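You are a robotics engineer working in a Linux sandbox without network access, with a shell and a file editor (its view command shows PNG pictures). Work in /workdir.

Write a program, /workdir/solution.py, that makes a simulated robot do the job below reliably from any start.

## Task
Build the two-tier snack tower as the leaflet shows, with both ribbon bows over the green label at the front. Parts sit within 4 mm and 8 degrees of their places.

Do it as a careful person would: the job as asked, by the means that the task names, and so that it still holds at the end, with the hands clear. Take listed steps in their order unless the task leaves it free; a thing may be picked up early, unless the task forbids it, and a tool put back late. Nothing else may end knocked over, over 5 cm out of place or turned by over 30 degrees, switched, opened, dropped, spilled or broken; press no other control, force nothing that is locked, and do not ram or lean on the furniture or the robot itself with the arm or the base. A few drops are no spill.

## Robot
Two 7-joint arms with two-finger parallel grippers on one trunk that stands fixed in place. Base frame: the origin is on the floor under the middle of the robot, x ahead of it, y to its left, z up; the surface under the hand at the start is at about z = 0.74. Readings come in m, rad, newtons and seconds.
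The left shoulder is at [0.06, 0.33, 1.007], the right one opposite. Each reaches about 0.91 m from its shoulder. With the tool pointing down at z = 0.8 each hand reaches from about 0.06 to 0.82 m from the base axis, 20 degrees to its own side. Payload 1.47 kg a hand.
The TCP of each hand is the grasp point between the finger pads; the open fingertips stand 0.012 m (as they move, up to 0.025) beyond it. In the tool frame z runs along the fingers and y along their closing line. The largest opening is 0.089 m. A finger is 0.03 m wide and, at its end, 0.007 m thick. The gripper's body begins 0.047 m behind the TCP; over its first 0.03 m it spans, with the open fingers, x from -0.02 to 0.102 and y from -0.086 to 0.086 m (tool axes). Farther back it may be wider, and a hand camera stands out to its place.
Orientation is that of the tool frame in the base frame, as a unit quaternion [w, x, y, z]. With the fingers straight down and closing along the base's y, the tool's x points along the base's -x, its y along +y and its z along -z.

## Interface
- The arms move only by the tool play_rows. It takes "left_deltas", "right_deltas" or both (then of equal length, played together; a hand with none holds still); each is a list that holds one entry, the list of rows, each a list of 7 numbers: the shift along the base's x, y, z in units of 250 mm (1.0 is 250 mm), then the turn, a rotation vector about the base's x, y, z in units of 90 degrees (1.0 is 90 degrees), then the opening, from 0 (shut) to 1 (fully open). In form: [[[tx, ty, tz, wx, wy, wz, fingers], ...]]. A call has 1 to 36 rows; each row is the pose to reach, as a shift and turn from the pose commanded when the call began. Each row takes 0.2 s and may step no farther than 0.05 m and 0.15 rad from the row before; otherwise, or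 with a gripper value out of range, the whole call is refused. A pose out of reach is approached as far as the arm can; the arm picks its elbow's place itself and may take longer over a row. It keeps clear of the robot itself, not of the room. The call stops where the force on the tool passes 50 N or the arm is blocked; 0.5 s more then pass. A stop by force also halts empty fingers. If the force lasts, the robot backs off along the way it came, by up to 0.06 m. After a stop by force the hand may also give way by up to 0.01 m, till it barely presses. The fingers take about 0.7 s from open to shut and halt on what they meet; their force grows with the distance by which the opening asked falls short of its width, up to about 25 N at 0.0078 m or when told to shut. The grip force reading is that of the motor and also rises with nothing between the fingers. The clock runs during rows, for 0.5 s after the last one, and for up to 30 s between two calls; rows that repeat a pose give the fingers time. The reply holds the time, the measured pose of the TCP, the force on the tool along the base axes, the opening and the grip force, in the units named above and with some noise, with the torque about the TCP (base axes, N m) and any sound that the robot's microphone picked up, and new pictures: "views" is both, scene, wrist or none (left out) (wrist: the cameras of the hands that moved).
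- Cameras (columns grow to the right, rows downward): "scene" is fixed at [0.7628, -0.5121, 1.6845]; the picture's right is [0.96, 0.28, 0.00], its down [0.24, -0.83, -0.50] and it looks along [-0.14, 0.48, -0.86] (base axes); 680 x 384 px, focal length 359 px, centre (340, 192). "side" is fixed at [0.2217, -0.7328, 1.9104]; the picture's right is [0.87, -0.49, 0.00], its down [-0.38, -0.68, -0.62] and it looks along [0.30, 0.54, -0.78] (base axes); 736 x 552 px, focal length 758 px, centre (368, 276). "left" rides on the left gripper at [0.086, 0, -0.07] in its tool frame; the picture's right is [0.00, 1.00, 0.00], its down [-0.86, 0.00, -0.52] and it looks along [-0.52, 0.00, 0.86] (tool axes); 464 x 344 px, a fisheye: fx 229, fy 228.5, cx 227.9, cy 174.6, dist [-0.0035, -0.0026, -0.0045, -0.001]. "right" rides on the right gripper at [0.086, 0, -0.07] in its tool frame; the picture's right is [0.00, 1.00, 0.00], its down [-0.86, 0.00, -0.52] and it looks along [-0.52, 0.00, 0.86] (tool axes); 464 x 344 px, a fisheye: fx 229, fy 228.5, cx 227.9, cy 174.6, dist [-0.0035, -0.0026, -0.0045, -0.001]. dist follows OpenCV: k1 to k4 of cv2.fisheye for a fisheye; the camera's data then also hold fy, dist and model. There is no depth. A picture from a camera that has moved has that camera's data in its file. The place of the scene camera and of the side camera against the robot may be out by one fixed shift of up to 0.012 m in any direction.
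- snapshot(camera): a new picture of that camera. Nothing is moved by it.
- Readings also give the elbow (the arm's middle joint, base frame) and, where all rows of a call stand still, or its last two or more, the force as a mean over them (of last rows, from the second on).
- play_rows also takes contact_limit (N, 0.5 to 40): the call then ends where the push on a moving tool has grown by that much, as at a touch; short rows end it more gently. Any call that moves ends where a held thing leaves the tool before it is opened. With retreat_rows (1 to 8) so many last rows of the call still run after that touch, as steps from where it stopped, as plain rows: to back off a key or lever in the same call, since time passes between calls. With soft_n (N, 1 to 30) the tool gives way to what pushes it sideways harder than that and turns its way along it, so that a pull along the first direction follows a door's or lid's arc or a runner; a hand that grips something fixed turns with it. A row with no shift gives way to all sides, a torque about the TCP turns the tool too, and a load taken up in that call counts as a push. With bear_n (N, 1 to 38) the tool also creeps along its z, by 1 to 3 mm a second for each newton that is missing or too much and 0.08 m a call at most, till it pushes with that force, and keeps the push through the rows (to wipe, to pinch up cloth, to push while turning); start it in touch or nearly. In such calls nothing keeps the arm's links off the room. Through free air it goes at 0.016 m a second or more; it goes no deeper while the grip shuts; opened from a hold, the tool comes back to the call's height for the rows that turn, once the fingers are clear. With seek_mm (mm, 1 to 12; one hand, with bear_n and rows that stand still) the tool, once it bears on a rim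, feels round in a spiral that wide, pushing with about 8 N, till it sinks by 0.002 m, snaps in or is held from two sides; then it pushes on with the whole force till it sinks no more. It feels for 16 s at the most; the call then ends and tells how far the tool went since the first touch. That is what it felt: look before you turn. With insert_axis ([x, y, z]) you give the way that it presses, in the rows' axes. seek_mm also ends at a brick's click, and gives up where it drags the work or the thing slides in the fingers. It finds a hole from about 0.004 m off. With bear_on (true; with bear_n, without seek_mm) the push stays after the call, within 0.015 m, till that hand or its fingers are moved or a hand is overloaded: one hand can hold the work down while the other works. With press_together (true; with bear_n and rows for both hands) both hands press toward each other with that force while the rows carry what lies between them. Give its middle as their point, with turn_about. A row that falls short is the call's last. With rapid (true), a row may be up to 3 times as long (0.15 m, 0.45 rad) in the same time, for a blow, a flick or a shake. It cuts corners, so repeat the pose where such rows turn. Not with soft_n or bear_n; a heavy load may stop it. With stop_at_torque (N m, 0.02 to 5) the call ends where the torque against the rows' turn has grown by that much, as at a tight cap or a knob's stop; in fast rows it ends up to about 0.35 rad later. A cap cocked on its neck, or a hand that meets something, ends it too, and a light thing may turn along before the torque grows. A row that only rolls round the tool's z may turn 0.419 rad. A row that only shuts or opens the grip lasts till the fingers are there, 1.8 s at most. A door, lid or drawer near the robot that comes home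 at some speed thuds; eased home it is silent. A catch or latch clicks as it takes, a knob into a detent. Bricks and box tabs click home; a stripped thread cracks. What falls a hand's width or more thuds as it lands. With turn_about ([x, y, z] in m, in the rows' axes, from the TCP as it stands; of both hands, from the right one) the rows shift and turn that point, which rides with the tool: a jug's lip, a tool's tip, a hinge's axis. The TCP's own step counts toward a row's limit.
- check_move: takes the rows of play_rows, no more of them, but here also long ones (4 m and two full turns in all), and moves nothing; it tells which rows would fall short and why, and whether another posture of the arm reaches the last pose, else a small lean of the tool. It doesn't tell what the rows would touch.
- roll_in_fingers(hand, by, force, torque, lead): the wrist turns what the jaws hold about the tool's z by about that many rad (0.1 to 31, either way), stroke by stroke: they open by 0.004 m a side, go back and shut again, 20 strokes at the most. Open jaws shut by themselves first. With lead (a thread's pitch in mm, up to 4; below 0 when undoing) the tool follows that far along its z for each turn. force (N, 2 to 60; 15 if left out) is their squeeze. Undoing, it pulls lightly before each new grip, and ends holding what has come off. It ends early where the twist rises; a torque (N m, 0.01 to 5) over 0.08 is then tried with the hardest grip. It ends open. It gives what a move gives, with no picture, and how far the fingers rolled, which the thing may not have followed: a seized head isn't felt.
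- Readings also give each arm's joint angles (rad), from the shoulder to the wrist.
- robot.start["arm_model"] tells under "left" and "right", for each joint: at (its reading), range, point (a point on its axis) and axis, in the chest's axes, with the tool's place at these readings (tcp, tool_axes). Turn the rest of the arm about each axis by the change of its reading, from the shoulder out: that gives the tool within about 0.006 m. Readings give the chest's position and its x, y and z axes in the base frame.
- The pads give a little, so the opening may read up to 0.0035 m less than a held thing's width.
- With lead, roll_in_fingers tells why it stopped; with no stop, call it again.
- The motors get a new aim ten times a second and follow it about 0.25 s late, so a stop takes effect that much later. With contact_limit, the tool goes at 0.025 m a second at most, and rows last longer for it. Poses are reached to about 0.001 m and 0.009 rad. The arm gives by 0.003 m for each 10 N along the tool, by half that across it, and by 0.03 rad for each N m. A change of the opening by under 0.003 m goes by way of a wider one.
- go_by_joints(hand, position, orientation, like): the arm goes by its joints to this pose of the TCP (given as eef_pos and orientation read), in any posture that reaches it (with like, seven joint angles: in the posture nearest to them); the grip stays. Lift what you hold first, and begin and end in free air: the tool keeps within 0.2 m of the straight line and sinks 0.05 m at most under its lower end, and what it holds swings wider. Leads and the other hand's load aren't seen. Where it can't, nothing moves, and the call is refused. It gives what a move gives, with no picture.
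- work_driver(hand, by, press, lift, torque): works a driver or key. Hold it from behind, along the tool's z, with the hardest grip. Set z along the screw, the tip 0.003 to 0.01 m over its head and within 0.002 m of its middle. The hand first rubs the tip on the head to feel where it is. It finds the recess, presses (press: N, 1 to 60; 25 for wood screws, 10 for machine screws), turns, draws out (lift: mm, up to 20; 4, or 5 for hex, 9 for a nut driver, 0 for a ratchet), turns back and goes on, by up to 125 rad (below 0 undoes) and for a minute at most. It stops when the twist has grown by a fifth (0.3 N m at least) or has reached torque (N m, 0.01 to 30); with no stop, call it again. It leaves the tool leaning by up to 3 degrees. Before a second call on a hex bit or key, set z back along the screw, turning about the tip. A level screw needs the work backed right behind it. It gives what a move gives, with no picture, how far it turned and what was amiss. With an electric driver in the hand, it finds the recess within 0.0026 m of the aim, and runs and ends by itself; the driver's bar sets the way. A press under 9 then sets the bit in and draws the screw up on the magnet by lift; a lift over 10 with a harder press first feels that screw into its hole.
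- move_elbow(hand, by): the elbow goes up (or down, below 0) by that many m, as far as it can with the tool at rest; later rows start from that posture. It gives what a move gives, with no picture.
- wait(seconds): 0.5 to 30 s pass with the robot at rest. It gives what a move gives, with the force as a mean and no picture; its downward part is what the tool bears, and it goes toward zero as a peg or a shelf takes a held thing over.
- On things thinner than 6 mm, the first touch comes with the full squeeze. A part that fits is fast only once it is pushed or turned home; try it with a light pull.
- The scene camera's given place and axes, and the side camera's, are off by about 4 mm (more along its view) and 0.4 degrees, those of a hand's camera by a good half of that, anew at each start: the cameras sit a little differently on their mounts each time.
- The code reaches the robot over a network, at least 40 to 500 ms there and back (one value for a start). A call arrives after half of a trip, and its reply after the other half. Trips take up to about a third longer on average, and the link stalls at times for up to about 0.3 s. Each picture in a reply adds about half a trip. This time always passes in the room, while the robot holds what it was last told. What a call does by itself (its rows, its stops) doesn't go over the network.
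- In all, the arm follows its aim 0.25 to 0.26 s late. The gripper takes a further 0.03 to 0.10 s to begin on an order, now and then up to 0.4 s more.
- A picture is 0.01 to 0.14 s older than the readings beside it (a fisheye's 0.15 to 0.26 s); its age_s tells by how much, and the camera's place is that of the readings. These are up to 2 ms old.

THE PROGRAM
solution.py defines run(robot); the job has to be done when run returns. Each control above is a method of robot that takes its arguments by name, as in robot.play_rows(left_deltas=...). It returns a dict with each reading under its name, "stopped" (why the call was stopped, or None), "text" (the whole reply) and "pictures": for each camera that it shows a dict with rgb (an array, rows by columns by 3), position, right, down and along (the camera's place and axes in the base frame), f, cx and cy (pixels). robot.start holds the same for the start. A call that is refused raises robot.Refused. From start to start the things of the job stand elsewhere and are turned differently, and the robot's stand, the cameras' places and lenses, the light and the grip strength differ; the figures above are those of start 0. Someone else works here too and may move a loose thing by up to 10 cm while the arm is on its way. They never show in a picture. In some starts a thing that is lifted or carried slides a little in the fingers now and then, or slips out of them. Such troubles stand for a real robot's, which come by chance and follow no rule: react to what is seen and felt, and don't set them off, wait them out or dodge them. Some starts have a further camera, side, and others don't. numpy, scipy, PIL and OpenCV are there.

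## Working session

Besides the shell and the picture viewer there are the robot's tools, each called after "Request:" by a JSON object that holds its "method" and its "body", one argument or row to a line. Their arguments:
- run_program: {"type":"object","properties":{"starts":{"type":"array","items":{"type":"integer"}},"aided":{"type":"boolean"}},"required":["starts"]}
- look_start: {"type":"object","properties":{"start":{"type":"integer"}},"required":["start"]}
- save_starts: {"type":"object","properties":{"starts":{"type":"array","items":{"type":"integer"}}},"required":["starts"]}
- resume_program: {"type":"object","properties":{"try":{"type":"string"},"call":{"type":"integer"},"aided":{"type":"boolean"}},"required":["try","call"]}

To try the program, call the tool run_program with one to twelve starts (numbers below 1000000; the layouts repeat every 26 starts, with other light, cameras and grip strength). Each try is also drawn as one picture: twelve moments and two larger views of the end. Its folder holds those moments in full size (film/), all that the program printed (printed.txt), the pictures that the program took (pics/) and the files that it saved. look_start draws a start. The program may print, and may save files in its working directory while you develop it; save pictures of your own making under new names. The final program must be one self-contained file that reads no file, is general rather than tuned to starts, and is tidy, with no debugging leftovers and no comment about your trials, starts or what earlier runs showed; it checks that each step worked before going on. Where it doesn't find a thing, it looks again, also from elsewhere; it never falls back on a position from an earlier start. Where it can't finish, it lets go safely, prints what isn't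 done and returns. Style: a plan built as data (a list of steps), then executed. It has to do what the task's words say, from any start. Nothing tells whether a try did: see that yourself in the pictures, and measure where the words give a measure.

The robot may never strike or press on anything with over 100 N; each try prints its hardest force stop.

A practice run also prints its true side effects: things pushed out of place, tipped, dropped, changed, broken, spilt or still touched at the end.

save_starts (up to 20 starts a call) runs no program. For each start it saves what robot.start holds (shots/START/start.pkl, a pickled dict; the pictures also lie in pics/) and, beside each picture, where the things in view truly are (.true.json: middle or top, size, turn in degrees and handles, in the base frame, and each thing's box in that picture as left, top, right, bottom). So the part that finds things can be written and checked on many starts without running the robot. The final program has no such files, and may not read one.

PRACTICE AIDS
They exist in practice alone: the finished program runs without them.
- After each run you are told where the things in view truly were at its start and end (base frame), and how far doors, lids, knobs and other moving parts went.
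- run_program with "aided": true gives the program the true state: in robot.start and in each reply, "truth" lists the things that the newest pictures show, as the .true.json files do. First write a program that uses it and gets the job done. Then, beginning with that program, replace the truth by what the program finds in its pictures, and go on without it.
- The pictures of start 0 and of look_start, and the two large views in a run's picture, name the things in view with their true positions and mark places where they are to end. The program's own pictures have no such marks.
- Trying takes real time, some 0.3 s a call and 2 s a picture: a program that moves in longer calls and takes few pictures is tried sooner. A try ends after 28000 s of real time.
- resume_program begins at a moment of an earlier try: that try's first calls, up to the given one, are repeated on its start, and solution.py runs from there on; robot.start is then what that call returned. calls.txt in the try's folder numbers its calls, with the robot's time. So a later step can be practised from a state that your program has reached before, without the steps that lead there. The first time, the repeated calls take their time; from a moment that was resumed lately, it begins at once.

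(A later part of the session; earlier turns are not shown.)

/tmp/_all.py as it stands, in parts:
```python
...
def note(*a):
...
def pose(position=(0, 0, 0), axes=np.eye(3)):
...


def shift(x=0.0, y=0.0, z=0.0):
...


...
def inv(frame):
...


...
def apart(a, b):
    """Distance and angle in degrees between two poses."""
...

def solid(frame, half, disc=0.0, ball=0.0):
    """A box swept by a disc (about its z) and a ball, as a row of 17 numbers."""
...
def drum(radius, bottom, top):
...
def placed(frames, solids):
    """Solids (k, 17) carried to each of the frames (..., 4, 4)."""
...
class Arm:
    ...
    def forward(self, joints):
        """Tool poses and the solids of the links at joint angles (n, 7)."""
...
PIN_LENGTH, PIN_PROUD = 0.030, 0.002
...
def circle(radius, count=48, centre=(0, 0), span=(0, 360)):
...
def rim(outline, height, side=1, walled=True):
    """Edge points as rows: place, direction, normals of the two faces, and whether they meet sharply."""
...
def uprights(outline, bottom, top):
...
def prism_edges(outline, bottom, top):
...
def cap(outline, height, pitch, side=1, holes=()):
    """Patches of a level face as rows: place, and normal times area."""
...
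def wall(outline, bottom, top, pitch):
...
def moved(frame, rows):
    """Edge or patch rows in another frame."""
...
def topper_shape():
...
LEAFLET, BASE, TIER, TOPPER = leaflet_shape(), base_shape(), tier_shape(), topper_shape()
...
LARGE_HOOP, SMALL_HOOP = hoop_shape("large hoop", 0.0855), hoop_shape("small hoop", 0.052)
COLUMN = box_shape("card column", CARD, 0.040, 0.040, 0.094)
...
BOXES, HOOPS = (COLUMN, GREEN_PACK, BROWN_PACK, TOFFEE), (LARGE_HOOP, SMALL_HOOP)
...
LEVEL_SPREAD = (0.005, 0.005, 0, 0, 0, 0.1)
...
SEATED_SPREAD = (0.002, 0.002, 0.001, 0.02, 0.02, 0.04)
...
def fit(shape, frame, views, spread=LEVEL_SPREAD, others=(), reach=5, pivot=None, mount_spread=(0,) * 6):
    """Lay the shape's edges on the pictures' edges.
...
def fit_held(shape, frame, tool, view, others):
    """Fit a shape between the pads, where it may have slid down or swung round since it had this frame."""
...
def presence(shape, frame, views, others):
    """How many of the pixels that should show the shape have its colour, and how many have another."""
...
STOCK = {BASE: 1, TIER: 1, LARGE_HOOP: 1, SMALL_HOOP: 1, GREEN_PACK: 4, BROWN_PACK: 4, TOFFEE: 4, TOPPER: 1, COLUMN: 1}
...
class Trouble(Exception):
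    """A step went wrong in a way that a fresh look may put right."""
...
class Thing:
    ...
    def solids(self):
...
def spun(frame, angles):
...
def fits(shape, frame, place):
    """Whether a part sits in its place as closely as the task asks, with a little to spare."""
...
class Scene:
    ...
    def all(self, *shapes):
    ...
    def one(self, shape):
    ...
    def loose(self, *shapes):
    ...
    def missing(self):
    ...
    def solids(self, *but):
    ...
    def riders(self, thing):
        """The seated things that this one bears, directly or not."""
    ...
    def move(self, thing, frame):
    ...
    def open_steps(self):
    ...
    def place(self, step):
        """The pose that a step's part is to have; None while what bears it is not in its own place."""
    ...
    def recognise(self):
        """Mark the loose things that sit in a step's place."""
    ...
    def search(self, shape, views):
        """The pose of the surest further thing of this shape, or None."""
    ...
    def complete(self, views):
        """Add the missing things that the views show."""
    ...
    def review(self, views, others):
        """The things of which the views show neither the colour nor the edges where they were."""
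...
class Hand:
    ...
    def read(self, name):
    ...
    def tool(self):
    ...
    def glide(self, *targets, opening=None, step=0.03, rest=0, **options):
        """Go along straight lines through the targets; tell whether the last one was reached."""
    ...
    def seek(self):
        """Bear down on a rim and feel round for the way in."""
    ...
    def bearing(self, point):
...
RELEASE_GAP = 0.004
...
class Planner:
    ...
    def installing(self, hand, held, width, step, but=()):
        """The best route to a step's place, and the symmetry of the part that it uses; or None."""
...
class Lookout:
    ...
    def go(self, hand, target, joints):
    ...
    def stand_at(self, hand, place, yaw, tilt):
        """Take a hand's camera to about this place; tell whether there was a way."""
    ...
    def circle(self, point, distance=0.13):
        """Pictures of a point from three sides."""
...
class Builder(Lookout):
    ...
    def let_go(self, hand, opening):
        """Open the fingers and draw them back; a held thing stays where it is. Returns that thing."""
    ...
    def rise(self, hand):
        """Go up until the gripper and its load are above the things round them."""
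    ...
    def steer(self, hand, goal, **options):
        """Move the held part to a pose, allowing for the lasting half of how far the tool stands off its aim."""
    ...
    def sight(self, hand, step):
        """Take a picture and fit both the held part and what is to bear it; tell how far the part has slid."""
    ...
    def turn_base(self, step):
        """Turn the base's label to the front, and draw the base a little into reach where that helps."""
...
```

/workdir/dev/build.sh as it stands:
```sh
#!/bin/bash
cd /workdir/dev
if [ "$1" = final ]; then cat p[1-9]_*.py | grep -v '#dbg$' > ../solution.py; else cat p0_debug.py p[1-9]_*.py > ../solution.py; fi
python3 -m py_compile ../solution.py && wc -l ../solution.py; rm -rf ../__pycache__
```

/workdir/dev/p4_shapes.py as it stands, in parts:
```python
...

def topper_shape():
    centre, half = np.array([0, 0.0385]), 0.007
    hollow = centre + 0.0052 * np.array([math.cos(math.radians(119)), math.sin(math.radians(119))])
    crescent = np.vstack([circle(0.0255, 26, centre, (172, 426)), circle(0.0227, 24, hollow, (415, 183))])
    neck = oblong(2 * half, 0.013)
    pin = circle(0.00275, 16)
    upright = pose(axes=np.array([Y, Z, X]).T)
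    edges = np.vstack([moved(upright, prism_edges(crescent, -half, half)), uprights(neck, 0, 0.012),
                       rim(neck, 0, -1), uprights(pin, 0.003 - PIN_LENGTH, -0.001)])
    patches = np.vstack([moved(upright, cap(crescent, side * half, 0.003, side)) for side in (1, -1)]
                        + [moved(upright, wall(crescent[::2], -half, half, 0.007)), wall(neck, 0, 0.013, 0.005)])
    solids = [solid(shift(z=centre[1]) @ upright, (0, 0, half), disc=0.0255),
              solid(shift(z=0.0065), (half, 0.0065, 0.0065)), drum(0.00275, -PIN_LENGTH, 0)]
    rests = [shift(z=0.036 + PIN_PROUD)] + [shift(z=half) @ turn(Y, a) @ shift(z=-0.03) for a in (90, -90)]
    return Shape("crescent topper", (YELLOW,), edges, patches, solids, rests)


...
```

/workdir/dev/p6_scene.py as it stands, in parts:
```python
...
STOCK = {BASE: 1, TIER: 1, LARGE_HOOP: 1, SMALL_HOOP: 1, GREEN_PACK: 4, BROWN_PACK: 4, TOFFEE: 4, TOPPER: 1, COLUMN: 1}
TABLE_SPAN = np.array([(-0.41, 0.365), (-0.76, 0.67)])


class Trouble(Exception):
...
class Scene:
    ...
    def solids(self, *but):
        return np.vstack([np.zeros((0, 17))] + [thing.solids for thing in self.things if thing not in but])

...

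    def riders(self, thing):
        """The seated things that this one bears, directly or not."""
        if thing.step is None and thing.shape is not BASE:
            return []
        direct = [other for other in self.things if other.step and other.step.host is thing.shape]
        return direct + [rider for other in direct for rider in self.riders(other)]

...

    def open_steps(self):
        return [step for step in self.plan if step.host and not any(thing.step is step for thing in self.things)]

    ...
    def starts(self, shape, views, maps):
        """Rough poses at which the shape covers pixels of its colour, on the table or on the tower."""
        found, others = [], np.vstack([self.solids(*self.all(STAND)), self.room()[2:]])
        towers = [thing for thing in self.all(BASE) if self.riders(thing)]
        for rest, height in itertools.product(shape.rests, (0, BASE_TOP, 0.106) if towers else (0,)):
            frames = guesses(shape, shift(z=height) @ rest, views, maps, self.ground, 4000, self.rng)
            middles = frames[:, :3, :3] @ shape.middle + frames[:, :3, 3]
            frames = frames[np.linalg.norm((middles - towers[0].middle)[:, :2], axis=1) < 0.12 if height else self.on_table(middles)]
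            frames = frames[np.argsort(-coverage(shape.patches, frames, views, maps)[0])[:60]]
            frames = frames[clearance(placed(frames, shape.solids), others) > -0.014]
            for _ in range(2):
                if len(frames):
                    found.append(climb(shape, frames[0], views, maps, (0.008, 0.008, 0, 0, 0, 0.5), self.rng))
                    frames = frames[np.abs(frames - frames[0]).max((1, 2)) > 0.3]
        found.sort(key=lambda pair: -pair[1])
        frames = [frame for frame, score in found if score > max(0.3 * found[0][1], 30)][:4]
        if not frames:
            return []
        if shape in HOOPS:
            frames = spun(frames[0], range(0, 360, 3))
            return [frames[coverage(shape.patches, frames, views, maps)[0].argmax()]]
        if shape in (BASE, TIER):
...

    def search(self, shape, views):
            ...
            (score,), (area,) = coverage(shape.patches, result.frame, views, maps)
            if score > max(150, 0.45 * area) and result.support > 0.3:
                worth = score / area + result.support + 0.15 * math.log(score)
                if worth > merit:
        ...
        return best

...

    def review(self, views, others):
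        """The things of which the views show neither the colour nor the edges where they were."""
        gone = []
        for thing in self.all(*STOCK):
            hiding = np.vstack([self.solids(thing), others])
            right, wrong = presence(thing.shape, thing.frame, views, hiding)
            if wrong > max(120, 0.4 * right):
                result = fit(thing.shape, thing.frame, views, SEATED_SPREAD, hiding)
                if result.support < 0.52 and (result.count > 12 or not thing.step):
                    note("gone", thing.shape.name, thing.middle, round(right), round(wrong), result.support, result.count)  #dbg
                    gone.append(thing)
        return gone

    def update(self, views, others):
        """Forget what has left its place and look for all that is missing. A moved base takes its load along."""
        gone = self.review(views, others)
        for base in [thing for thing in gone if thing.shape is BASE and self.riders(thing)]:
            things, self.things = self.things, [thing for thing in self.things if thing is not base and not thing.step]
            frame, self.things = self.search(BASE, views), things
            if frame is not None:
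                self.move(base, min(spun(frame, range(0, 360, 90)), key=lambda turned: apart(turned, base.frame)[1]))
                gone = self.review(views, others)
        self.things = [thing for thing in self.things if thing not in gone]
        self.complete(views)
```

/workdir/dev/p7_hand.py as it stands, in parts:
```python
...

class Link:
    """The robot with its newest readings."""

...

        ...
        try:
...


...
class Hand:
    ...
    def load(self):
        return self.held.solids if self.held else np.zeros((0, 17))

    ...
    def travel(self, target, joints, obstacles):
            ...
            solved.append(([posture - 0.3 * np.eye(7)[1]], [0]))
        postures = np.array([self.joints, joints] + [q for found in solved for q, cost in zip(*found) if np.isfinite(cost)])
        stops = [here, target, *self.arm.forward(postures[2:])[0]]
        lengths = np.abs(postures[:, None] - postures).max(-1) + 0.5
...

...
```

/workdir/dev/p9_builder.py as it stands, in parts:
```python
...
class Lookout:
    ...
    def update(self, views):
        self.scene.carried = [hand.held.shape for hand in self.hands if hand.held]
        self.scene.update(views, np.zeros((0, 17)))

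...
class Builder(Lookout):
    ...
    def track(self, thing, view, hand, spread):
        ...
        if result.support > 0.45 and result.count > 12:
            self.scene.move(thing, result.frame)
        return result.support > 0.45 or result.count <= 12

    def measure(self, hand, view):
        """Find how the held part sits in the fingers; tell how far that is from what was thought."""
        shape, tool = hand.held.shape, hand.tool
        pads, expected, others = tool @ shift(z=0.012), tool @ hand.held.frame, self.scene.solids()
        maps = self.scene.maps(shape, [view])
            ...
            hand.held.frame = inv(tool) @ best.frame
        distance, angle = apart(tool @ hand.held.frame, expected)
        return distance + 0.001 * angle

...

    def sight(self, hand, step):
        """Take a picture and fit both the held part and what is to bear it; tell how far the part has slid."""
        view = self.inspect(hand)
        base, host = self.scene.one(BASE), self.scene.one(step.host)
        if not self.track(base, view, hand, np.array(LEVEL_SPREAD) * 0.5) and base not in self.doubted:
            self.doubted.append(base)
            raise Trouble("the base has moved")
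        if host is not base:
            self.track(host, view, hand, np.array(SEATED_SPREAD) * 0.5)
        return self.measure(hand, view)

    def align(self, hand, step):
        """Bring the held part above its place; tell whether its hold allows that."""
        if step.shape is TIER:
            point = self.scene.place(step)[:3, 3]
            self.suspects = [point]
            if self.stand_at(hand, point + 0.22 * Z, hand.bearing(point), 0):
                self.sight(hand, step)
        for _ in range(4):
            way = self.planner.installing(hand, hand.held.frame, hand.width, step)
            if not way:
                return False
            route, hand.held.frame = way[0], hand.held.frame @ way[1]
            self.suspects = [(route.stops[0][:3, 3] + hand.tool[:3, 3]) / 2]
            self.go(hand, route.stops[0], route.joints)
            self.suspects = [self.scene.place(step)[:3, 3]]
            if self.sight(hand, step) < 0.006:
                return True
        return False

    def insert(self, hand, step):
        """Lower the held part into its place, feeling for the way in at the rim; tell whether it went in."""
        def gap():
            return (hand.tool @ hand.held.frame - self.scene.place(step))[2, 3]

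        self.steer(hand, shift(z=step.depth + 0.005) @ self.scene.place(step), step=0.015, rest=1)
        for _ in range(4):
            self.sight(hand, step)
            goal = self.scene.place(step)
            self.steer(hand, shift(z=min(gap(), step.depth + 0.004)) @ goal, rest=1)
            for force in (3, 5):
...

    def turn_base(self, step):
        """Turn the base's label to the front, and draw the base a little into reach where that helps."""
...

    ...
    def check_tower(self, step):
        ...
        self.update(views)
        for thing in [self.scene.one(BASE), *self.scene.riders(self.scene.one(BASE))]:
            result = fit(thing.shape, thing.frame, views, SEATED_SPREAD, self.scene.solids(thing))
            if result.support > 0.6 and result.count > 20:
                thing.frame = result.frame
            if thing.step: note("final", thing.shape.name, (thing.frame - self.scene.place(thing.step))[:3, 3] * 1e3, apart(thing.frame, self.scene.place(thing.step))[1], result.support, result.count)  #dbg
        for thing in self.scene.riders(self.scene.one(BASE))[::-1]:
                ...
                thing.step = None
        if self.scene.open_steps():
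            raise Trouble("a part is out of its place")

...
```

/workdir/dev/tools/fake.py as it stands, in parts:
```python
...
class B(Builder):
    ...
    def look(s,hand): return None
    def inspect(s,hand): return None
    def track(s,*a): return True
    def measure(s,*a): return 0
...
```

View /tmp/v/a.png

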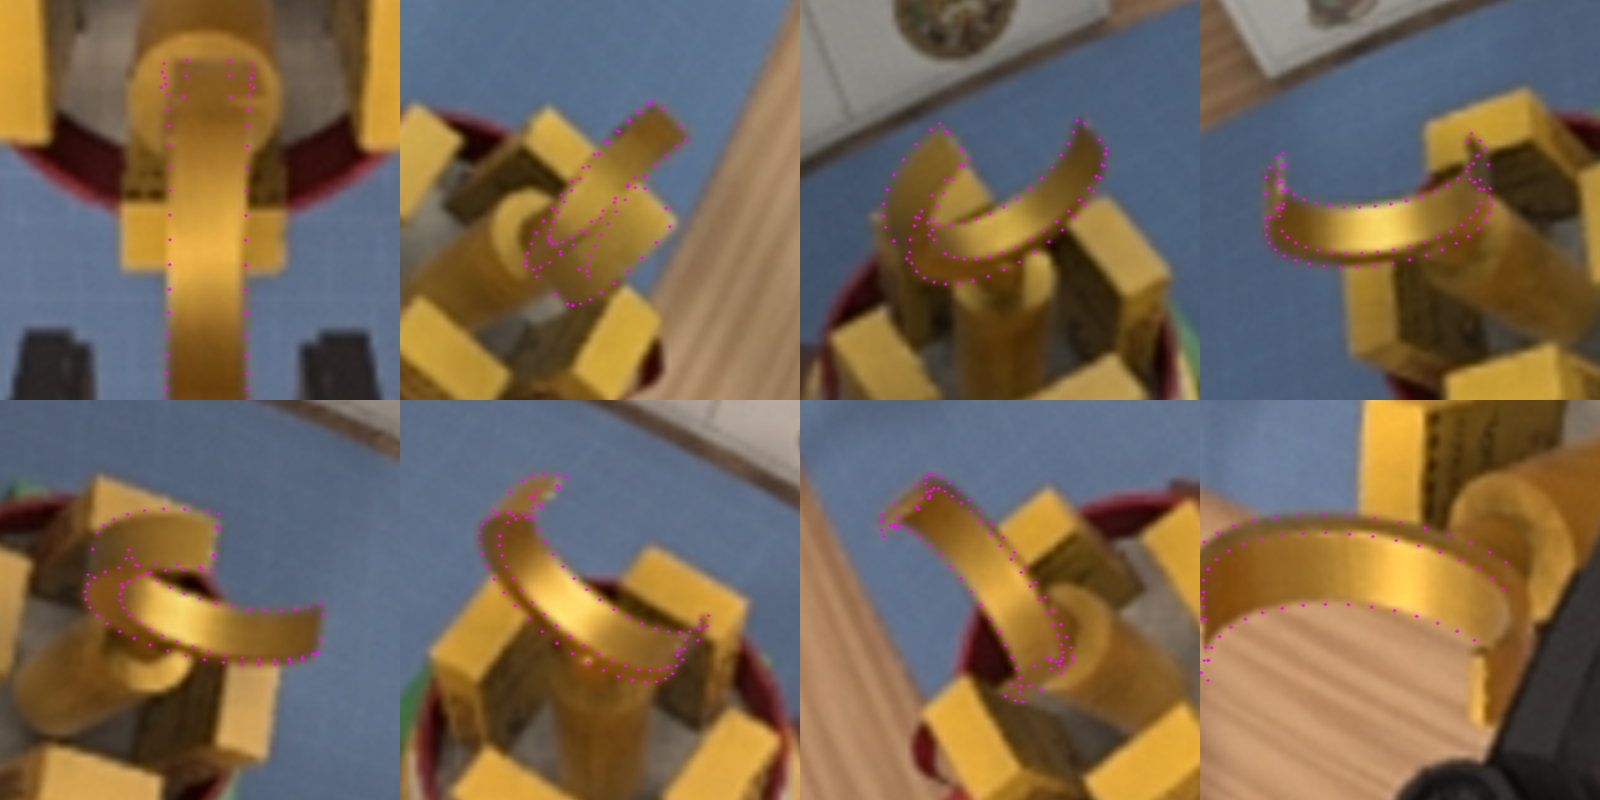

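```bash
cd /workdir/dev; cat > /tmp/e1.py <<'E'
import sys; sys.path.insert(0,'tools'); from ed import *
cut('p4','def topper_shape():','    solids = [solid(shift(z=centre[1])','''def topper_shape():
    centre, half = np.array([0, 0.038]), 0.006
    hollow = centre + 0.0053 * np.array([math.cos(math.radians(126)), math.sin(math.radians(126))])
    crescent = np.vstack([circle(0.0258, 26, centre, (173, 440)), circle(0.0227, 24, hollow, (419, 174))])
    neck, pin = circle(0.007, 16), circle(0.00275, 16)
    upright = pose(axes=np.array([Y, Z, X]).T)
    edges = np.vstack([moved(upright, prism_edges(crescent, -half, half)), uprights(neck, 0, 0.012),
                       rim(neck, 0, -1), uprights(pin, 0.003 - PIN_LENGTH, -0.001)])
    patches = np.vstack([moved(upright, cap(crescent, side * half, 0.003, side)) for side in (1, -1)]
                        + [moved(upright, wall(crescent[::2], -half, half, 0.007)), wall(neck[::2], 0, 0.012, 0.005)])
''')
sub('p4','''disc=0.0255),
              solid(shift(z=0.0065), (half, 0.0065, 0.0065)), drum(0.00275, -PIN_LENGTH, 0)]''','''disc=0.0258),
              drum(0.007, 0, 0.012), drum(0.00275, -PIN_LENGTH, 0)]''')
cut('p6','    def riders(self, thing):','    def open_steps(self):','''    def tower(self):
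        return [thing for thing in self.things if thing.step or thing.shape is BASE]

    def seated(self, shape):
        return next((thing for thing in self.all(shape) if thing.step), None)

    def move_tower(self, part, frame):
        """Move the whole tower so that one of its parts has this frame."""
        change = frame @ inv(part.frame)
        for thing in self.tower():
            thing.frame = change @ thing.frame

''')
sub('p6','''        towers = [thing for thing in self.all(BASE) if self.riders(thing)]
''','''        towers = self.all(BASE) if self.tower()[1:] else []
''')
sub('p6','''            if score > max(150, 0.45 * area) and result.support > 0.3:
''','''            if score > max(150, 0.5 * area) and result.support > max(0.3, 1.1 - score / area):
''')
cut('p6','    def review(self, views, others):',None,'''    def review(self, views, others):
        """The loose things of which the views show neither the colour nor the edges where they were."""
        gone = []
        for thing in self.loose(*STOCK):
            hiding = np.vstack([self.solids(thing), others])
            right, wrong = presence(thing.shape, thing.frame, views, hiding)
            if wrong > max(120, 0.4 * right) and not (thing.shape is BASE and self.seated(LARGE_HOOP)):
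                result = fit(thing.shape, thing.frame, views, SEATED_SPREAD, hiding)
                if result.support < 0.52:
                    note("gone", thing.shape.name, thing.middle, round(right), round(wrong), result.support, result.count)  #dbg
                    gone.append(thing)
        return gone

    def follow(self, views, others):
        """Fit the tower anew by its top tier; tell whether the views bear it out or show too little to say."""
        top = self.seated(TIER) or self.one(BASE)
        hiding = np.vstack([self.solids(top), others])
        result = fit(top.shape, top.frame, views, np.array(SEATED_SPREAD if top.step else LEVEL_SPREAD) / 2, hiding)
        if result.support < 0.75:
            rival = fit(top.shape, top.frame, views, 2 * np.array(LEVEL_SPREAD), hiding, reach=14)
            result = rival if rival.support > result.support + 0.2 else result
        note("follow", top.shape.name, (result.frame - top.frame)[:3, 3] * 1e3, apart(result.frame, top.frame)[1], result.support, result.count)  #dbg
        if result.support > 0.7 and result.count > 20:
            self.move_tower(top, result.frame)
        return result.support > 0.45 or result.count <= 20

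    def find_tower(self, views):
        """Look for a base that has been moved. Its load goes with it."""
        base, tower, things = self.one(BASE), self.tower(), self.things
        self.things = [thing for thing in things if thing not in tower]
        frame, self.things = self.search(BASE, views), things
        if frame is not None:
            alike = spun(frame, range(0, 360, 45 if tower[1:] else 90))
            self.move_tower(base, min(alike, key=lambda turned: apart(turned, base.frame)[1]))

    def update(self, views):
        """Forget the things that have left their places, follow the tower and look for all that is missing."""
        gone = self.review(views, NOTHING)
        self.things = [thing for thing in self.things if thing not in gone or thing.shape is BASE]
        if self.all(BASE) and (self.one(BASE) in gone or not self.follow(views, NOTHING)):
            self.find_tower(views)
        self.complete(views)
        self.recognise()


''')
sub('p6','np.vstack([np.zeros((0, 17))] + [thing.solids','np.vstack([NOTHING] + [thing.solids')
sub('p6','TABLE_SPAN = np.array([(-0.41, 0.365), (-0.76, 0.67)])\n','TABLE_SPAN = np.array([(-0.41, 0.365), (-0.76, 0.67)])\nNOTHING = np.zeros((0, 17))\n')
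sub('p7','if self.held else np.zeros((0, 17))','if self.held else NOTHING')
sub('p7','''        postures = np.array([self.joints, joints] + [q for found in solved for q, cost in zip(*found) if np.isfinite(cost)])
''','''        vias = np.array([posture for found in solved for posture, cost in zip(*found) if np.isfinite(cost)])
        postures = np.array([self.joints, joints, *vias[self.arm.forward(vias)[0][:, 2, 3] < HIGHEST_WAY]])
''')
sub('p7','class Link:','HIGHEST_WAY = 1.3\n\n\nclass Link:')
sub('p9','self.scene.update(views, np.zeros((0, 17)))','self.scene.update(views)')
sub('p9','''            self.scene.move(thing, result.frame)
''','''            thing.frame = result.frame
''')
cut('p9','        shape, tool = hand.held.shape, hand.tool\n','        distance, angle = apart(tool @ hand.held.frame, expected)','''        tool, expected = hand.tool, hand.tool @ hand.held.frame
        result = fit_held(hand.held.shape, expected, tool, view, self.scene.solids())
        note("measure", hand.held.shape.name, (inv(tool) @ result.frame - hand.held.frame)[:3, 3] * 1e3, apart(result.frame, expected)[1], result.support, result.count)  #dbg
        if result.support > 0.35:
            hand.held.frame = inv(tool) @ result.frame
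''')
cut('p9','    def sight(self, hand, step):','    def turn_base(self, step):','''    def sight(self, hand, step):
        """A picture, to which the part that is to bear a step's part has been fitted."""
        view, host = self.inspect(hand), self.scene.one(step.host)
        seen = self.scene.follow([view], placed(hand.tool, hand.load))
        if step.host is COLUMN:
            seen = self.track(host, view, hand, np.array(SEATED_SPREAD) / 2)
        if not seen:
            raise Trouble(f"the {step.host.name} is not where it was")
        return view

    def align(self, hand, step):
        """Bring the held part above its place; tell whether its hold allows that."""
        if step.shape is TIER:
            point = self.scene.place(step)[:3, 3]
            self.suspects = [point]
            if self.stand_at(hand, point + 0.22 * Z, hand.bearing(point), 0):
                self.measure(hand, self.sight(hand, step))
        for _ in range(4):
            way = self.planner.installing(hand, hand.held.frame, hand.width, step)
            if not way:
                return False
            route, hand.held.frame = way[0], hand.held.frame @ way[1]
            self.suspects = [(route.stops[0][:3, 3] + hand.tool[:3, 3]) / 2]
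            self.go(hand, route.stops[0], route.joints)
            self.suspects = [self.scene.place(step)[:3, 3]]
            if self.measure(hand, self.sight(hand, step)) < 0.006:
                return True
        return False

    def insert(self, hand, step, seeking):
        """Lower the held part into its place, if seeking by feeling round on the rim; tell whether it went in."""
        def gap():
            return (hand.tool @ hand.held.frame - self.scene.place(step))[2, 3]

        self.steer(hand, shift(z=step.depth + 0.007) @ self.scene.place(step), step=0.015, rest=1)
        if step.shape in BOXES:
            self.sight(hand, step)
        goal, entered = self.scene.place(step), step.depth - 0.005
        self.steer(hand, shift(z=step.depth + 0.006) @ goal, rest=1)
        self.steer(hand, shift(z=-0.003) @ goal, step=0.0025, contact_limit=3)
        note("INSERT", step.words, (hand.tool @ hand.held.frame - goal)[:3, 3] * 1e3, apart(hand.tool @ hand.held.frame, goal)[1], hand.read("force"))  #dbg
        if gap() > entered and seeking and step.shape not in HOOPS:
            hand.seek()
            note("SOUGHT", (hand.tool @ hand.held.frame - goal)[:3, 3] * 1e3, apart(hand.tool @ hand.held.frame, goal)[1], hand.read("force"))  #dbg
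        if 0.0025 < gap() < entered:
            hand.glide(shift(z=-gap() - 0.004) @ hand.aim, step=0.0025, contact_limit=4)
            note("PUSHED", (hand.tool @ hand.held.frame - goal)[:3, 3] * 1e3, hand.read("force"))  #dbg
        if gap() < min(entered, 0.008):
            return True
        hand.glide(shift(z=step.depth + 0.005 - gap()) @ hand.aim, step=0.008)
        self.rise(hand)
        return False

    def install(self, hand, step):
        """Put the held part in its place and check it there; tell whether it left the hand."""
        for seeking in (step.shape is TOPPER, True, False, True, True):
            if not self.align(hand, step):
                return False
            if self.insert(hand, step, seeking):
                break
        else:
            return False
        hand.held.frame = inv(hand.tool) @ self.scene.place(step)
        thing = self.let_go(hand, hand.width + 2 * RELEASE_GAP)
        view = self.look(hand)
        self.scene.follow([view], NOTHING)
        thing.frame = self.scene.place(step)
        if self.track(thing, view, hand, SEATED_SPREAD):
            self.scene.recognise()
        if thing.step is not step:
            self.scene.things.remove(thing)
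            raise Trouble(f"the {step.shape.name} does not sit right")
        return True

''')
cut('p9','        for thing in [self.scene.one(BASE), *self.scene.riders','        if self.scene.open_steps():','''        for thing in self.scene.tower():
            result = fit(thing.shape, thing.frame, views, SEATED_SPREAD, self.scene.solids(thing))
            if result.support > 0.7 and result.count > 25:
                thing.frame = result.frame
            if thing.step: note("final", thing.shape.name, (thing.frame - self.scene.place(thing.step))[:3, 3] * 1e3, apart(thing.frame, self.scene.place(thing.step))[1], result.support, result.count)  #dbg
        for thing in [thing for thing in self.scene.tower()
                      if thing.step and not fits(thing.shape, thing.frame, self.scene.place(thing.step))]:
            thing.step = None
''')
E
python3 /tmp/e1.py; grep -n "riders\|\.move(\|zeros((0, 17))" p*.py tools/*.py | cut -c1-150; cat tools/runfake.sh; sed -n 1,200p tools/fake.py | cut -c1-190 | head -90
```

```text
p6_scene.py:5:NOTHING = np.zeros((0, 17))
export OMP_NUM_THREADS=1 OPENBLAS_NUM_THREADS=1; T=/workdir/dev/tools/fake.py; (timeout 560 python3 $T -q $(seq 0 2 25) > /tmp/o1 2>&1 &  timeout 560 python3 $T -q $(seq 1 2 25) > /tmp/o2 2>&1; wait); cat /tmp/o1 /tmp/o2 | awk '/^==/{print; n=0; next} /Not done/{next} {if(n++<3) print substr($0,1,150)}'
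"""Planner test: kinematic stand-in robot, perception replaced by the truth."""
import sys,time,traceback; sys.path.insert(0,'/workdir/dev')
from env import *
import env
def layout(s):
    r=room_of(s)
    hp=[t for t in truth_of(s) if 'hoop' in t['name']][0]['centre']; r=np.array([hp[0]+.04-.004,hp[1]+.33,0])
    st=start_of(s); V=[View(P(p),Camera()) for k,p in st['pictures'].items() if k in('scene','side')]
    out=[Thing(sh,f) for sh,f in true_frames(s,V)]
    for t in out:
        if t.frame[2,2]<.7 and (t.frame[:3,2]*[1,1,0])@(t.middle-r)<0: t.frame=t.frame@shift(z=t.shape.size[2])@turn(X,180)
    b=[t for t in truth_of(s) if 'base' in t['name']][0]
    out.append(Thing(BASE,shift(*b['centre'][:2],MAT_TOP)@turn(Z,b['yaw']+90)))
    M=pose(r)
    out+=[Thing(TIER,M@shift(.074,-.19,MAT_TOP)),Thing(LARGE_HOOP,M@shift(-.026,-.33,MAT_TOP)),Thing(SMALL_HOOP,M@shift(-.021,-.33,MAT_TOP)),
          Thing(TOPPER,M@shift(.119,-.343,.786)),Thing(STAND,M@shift(.119,-.343,MAT_TOP)),Thing(LEAFLET,M@shift(.18,pickle.load(open("/workdir/dev/tools/leaf.pkl","rb"))[s],TABLE))]
    return M@shift(z=TABLE),out
class Fake:
    class Refused(Exception): pass
    def __init__(s,st):
        s.start=dict(st); s.st={k:v for k,v in st.items() if k!='pictures'}; s.arm={h:Arm(st,h) for h in('left','right')}; s.w=0.03; s.st['stopped']=None; s.floor=None
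    def put(s,h,T,q):
        s.st={**s.st,f'{h}_eef_pos':T[:3,3],f'{h}_orientation':np.roll(Rotation.from_matrix(T[:3,:3]).as_quat(),1),f'{h}_joint angles':q}
    def go_by_joints(s,hand,position,orientation,like):
        s.st['clock']+=1+np.abs(np.array(like)-s.st[f'{hand}_joint angles']).max()
        s.put(hand,pose(position,Rotation.from_quat(np.roll(orientation,-1)).as_matrix()),np.array(like)); return s.st
    def play_rows(s,**a):
        h='left' if 'left_deltas' in a else 'right'; T0=tool_of(s.st,h); rows=np.array(a[f'{h}_deltas'][0]); s.st['clock']+=.5+.2*len(rows)
        for r in rows:
            if not np.any(r[:6]): continue
            T=pose(T0[:3,3]+r[:3]*.25,Rotation.from_rotvec(r[3:6]*np.pi/2).as_matrix()@T0[:3,:3])
            (q,),(c,)=s.arm[h].solve(T,s.st[f'{h}_joint angles'])
            if not np.isfinite(c): print('   UNREACHED',h,T[:3,3]); break
            s.put(h,T,q)
        s.st={**s.st,f'{h}_gripper_width':rows[-1,6]*.089 or s.w}; return s.st
    def snapshot(s,**a): return s.st
class B(Builder):
    def check_tower(s,step): pass
    def survey(s,step): s.scene.mat,s.scene.things=layout(s.n)
    def look(s,hand): return None
    def inspect(s,hand): return None
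    def track(s,*a): return True
    def measure(s,*a): return 0
    def find_label(s):
        frame=s.scene.one(BASE).frame; place=apply(frame,(-.24,0,.27))
        if not s.look_from(min(s.hands,key=lambda h:np.linalg.norm(h.arm.shoulder-place)),place,0,30+15*frame[0,0]): print('   NOLABELVIEW')
    def refresh(s,*p): pass
    def fetch(s,pick): s.link.robot.w=pick.grip.width; s.picks+=1; return super().fetch(pick)
Scene.orient=lambda *a:None
if __name__=='__main__':
    quiet='-q' in sys.argv
    if quiet:
        def note_(*a):
            if a[0] in('short','refused'): note(*a)
        env.note=note_
    for n in [int(a) for a in sys.argv[1:] if a!='-q']:
        t0=time.process_time(); b=B(Fake(start_of(n))); b.n=n; b.picks=0
        try: left=b.build(); b.withdraw()
        except Exception: traceback.print_exc(); left=['crash']
        print(f'== {n}: left {len(left)} picks {b.picks} cpu {time.process_time()-t0:.0f} clock {b.link.state["clock"]:.0f}',flush=True)
```

```bash
cd /workdir/dev; sed -i 's/^Scene.orient=lambda \*a:None/Scene.orient=lambda *a:None; Scene.follow=lambda *a:True/' tools/fake.py; time bash tools/runfake.sh | paste - - | cut -c1-200
```

```text
== 0: left 0 picks 18 cpu 9 clock 416	== 2: left 0 picks 18 cpu 9 clock 431
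== 4: left 0 picks 26 cpu 19 clock 627	== 6: left 0 picks 20 cpu 12 clock 475
== 8: left 0 picks 23 cpu 18 clock 553	== 10: left 0 picks 21 cpu 14 clock 494
== 12: left 0 picks 19 cpu 11 clock 418	== 14: left 0 picks 20 cpu 11 clock 473
== 16: left 0 picks 20 cpu 11 clock 464	== 18: left 0 picks 22 cpu 13 clock 519
== 20: left 0 picks 18 cpu 9 clock 428	== 22: left 0 picks 21 cpu 11 clock 503
== 24: left 0 picks 23 cpu 18 clock 555	== 1: left 0 picks 18 cpu 9 clock 401
== 3: left 0 picks 25 cpu 17 clock 607	== 5: left 0 picks 20 cpu 9 clock 468
== 7: left 0 picks 19 cpu 11 clock 436	== 9: left 0 picks 21 cpu 10 clock 492
== 11: left 0 picks 21 cpu 11 clock 474	== 13: left 0 picks 23 cpu 15 clock 547
== 15: left 0 picks 20 cpu 12 clock 464	== 17: left 0 picks 20 cpu 16 clock 464
Trouble, put a toffee bar at the front of the upper tier: no grip on the toffee bar was found.	Trouble, put a toffee bar at the front of the upper tier: no grip on the toffee bar was found.
Trouble, put a toffee bar at the front of the upper tier: no grip on the toffee bar was found.	== 19: left 4 picks 19 cpu 13 clock 458
== 21: left 0 picks 20 cpu 11 clock 455	== 23: left 0 picks 19 cpu 8 clock 440
== 25: left 0 picks 22 cpu 12 clock 500	
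real	2m46.663s
user	5m17.359s
sys	0m2.626s
```

```bash
cd /workdir/dev; ./build.sh; python3 -c "import ast;ast.parse(open('/workdir/solution.py').read())"
```

```text
2098 ../solution.py
```

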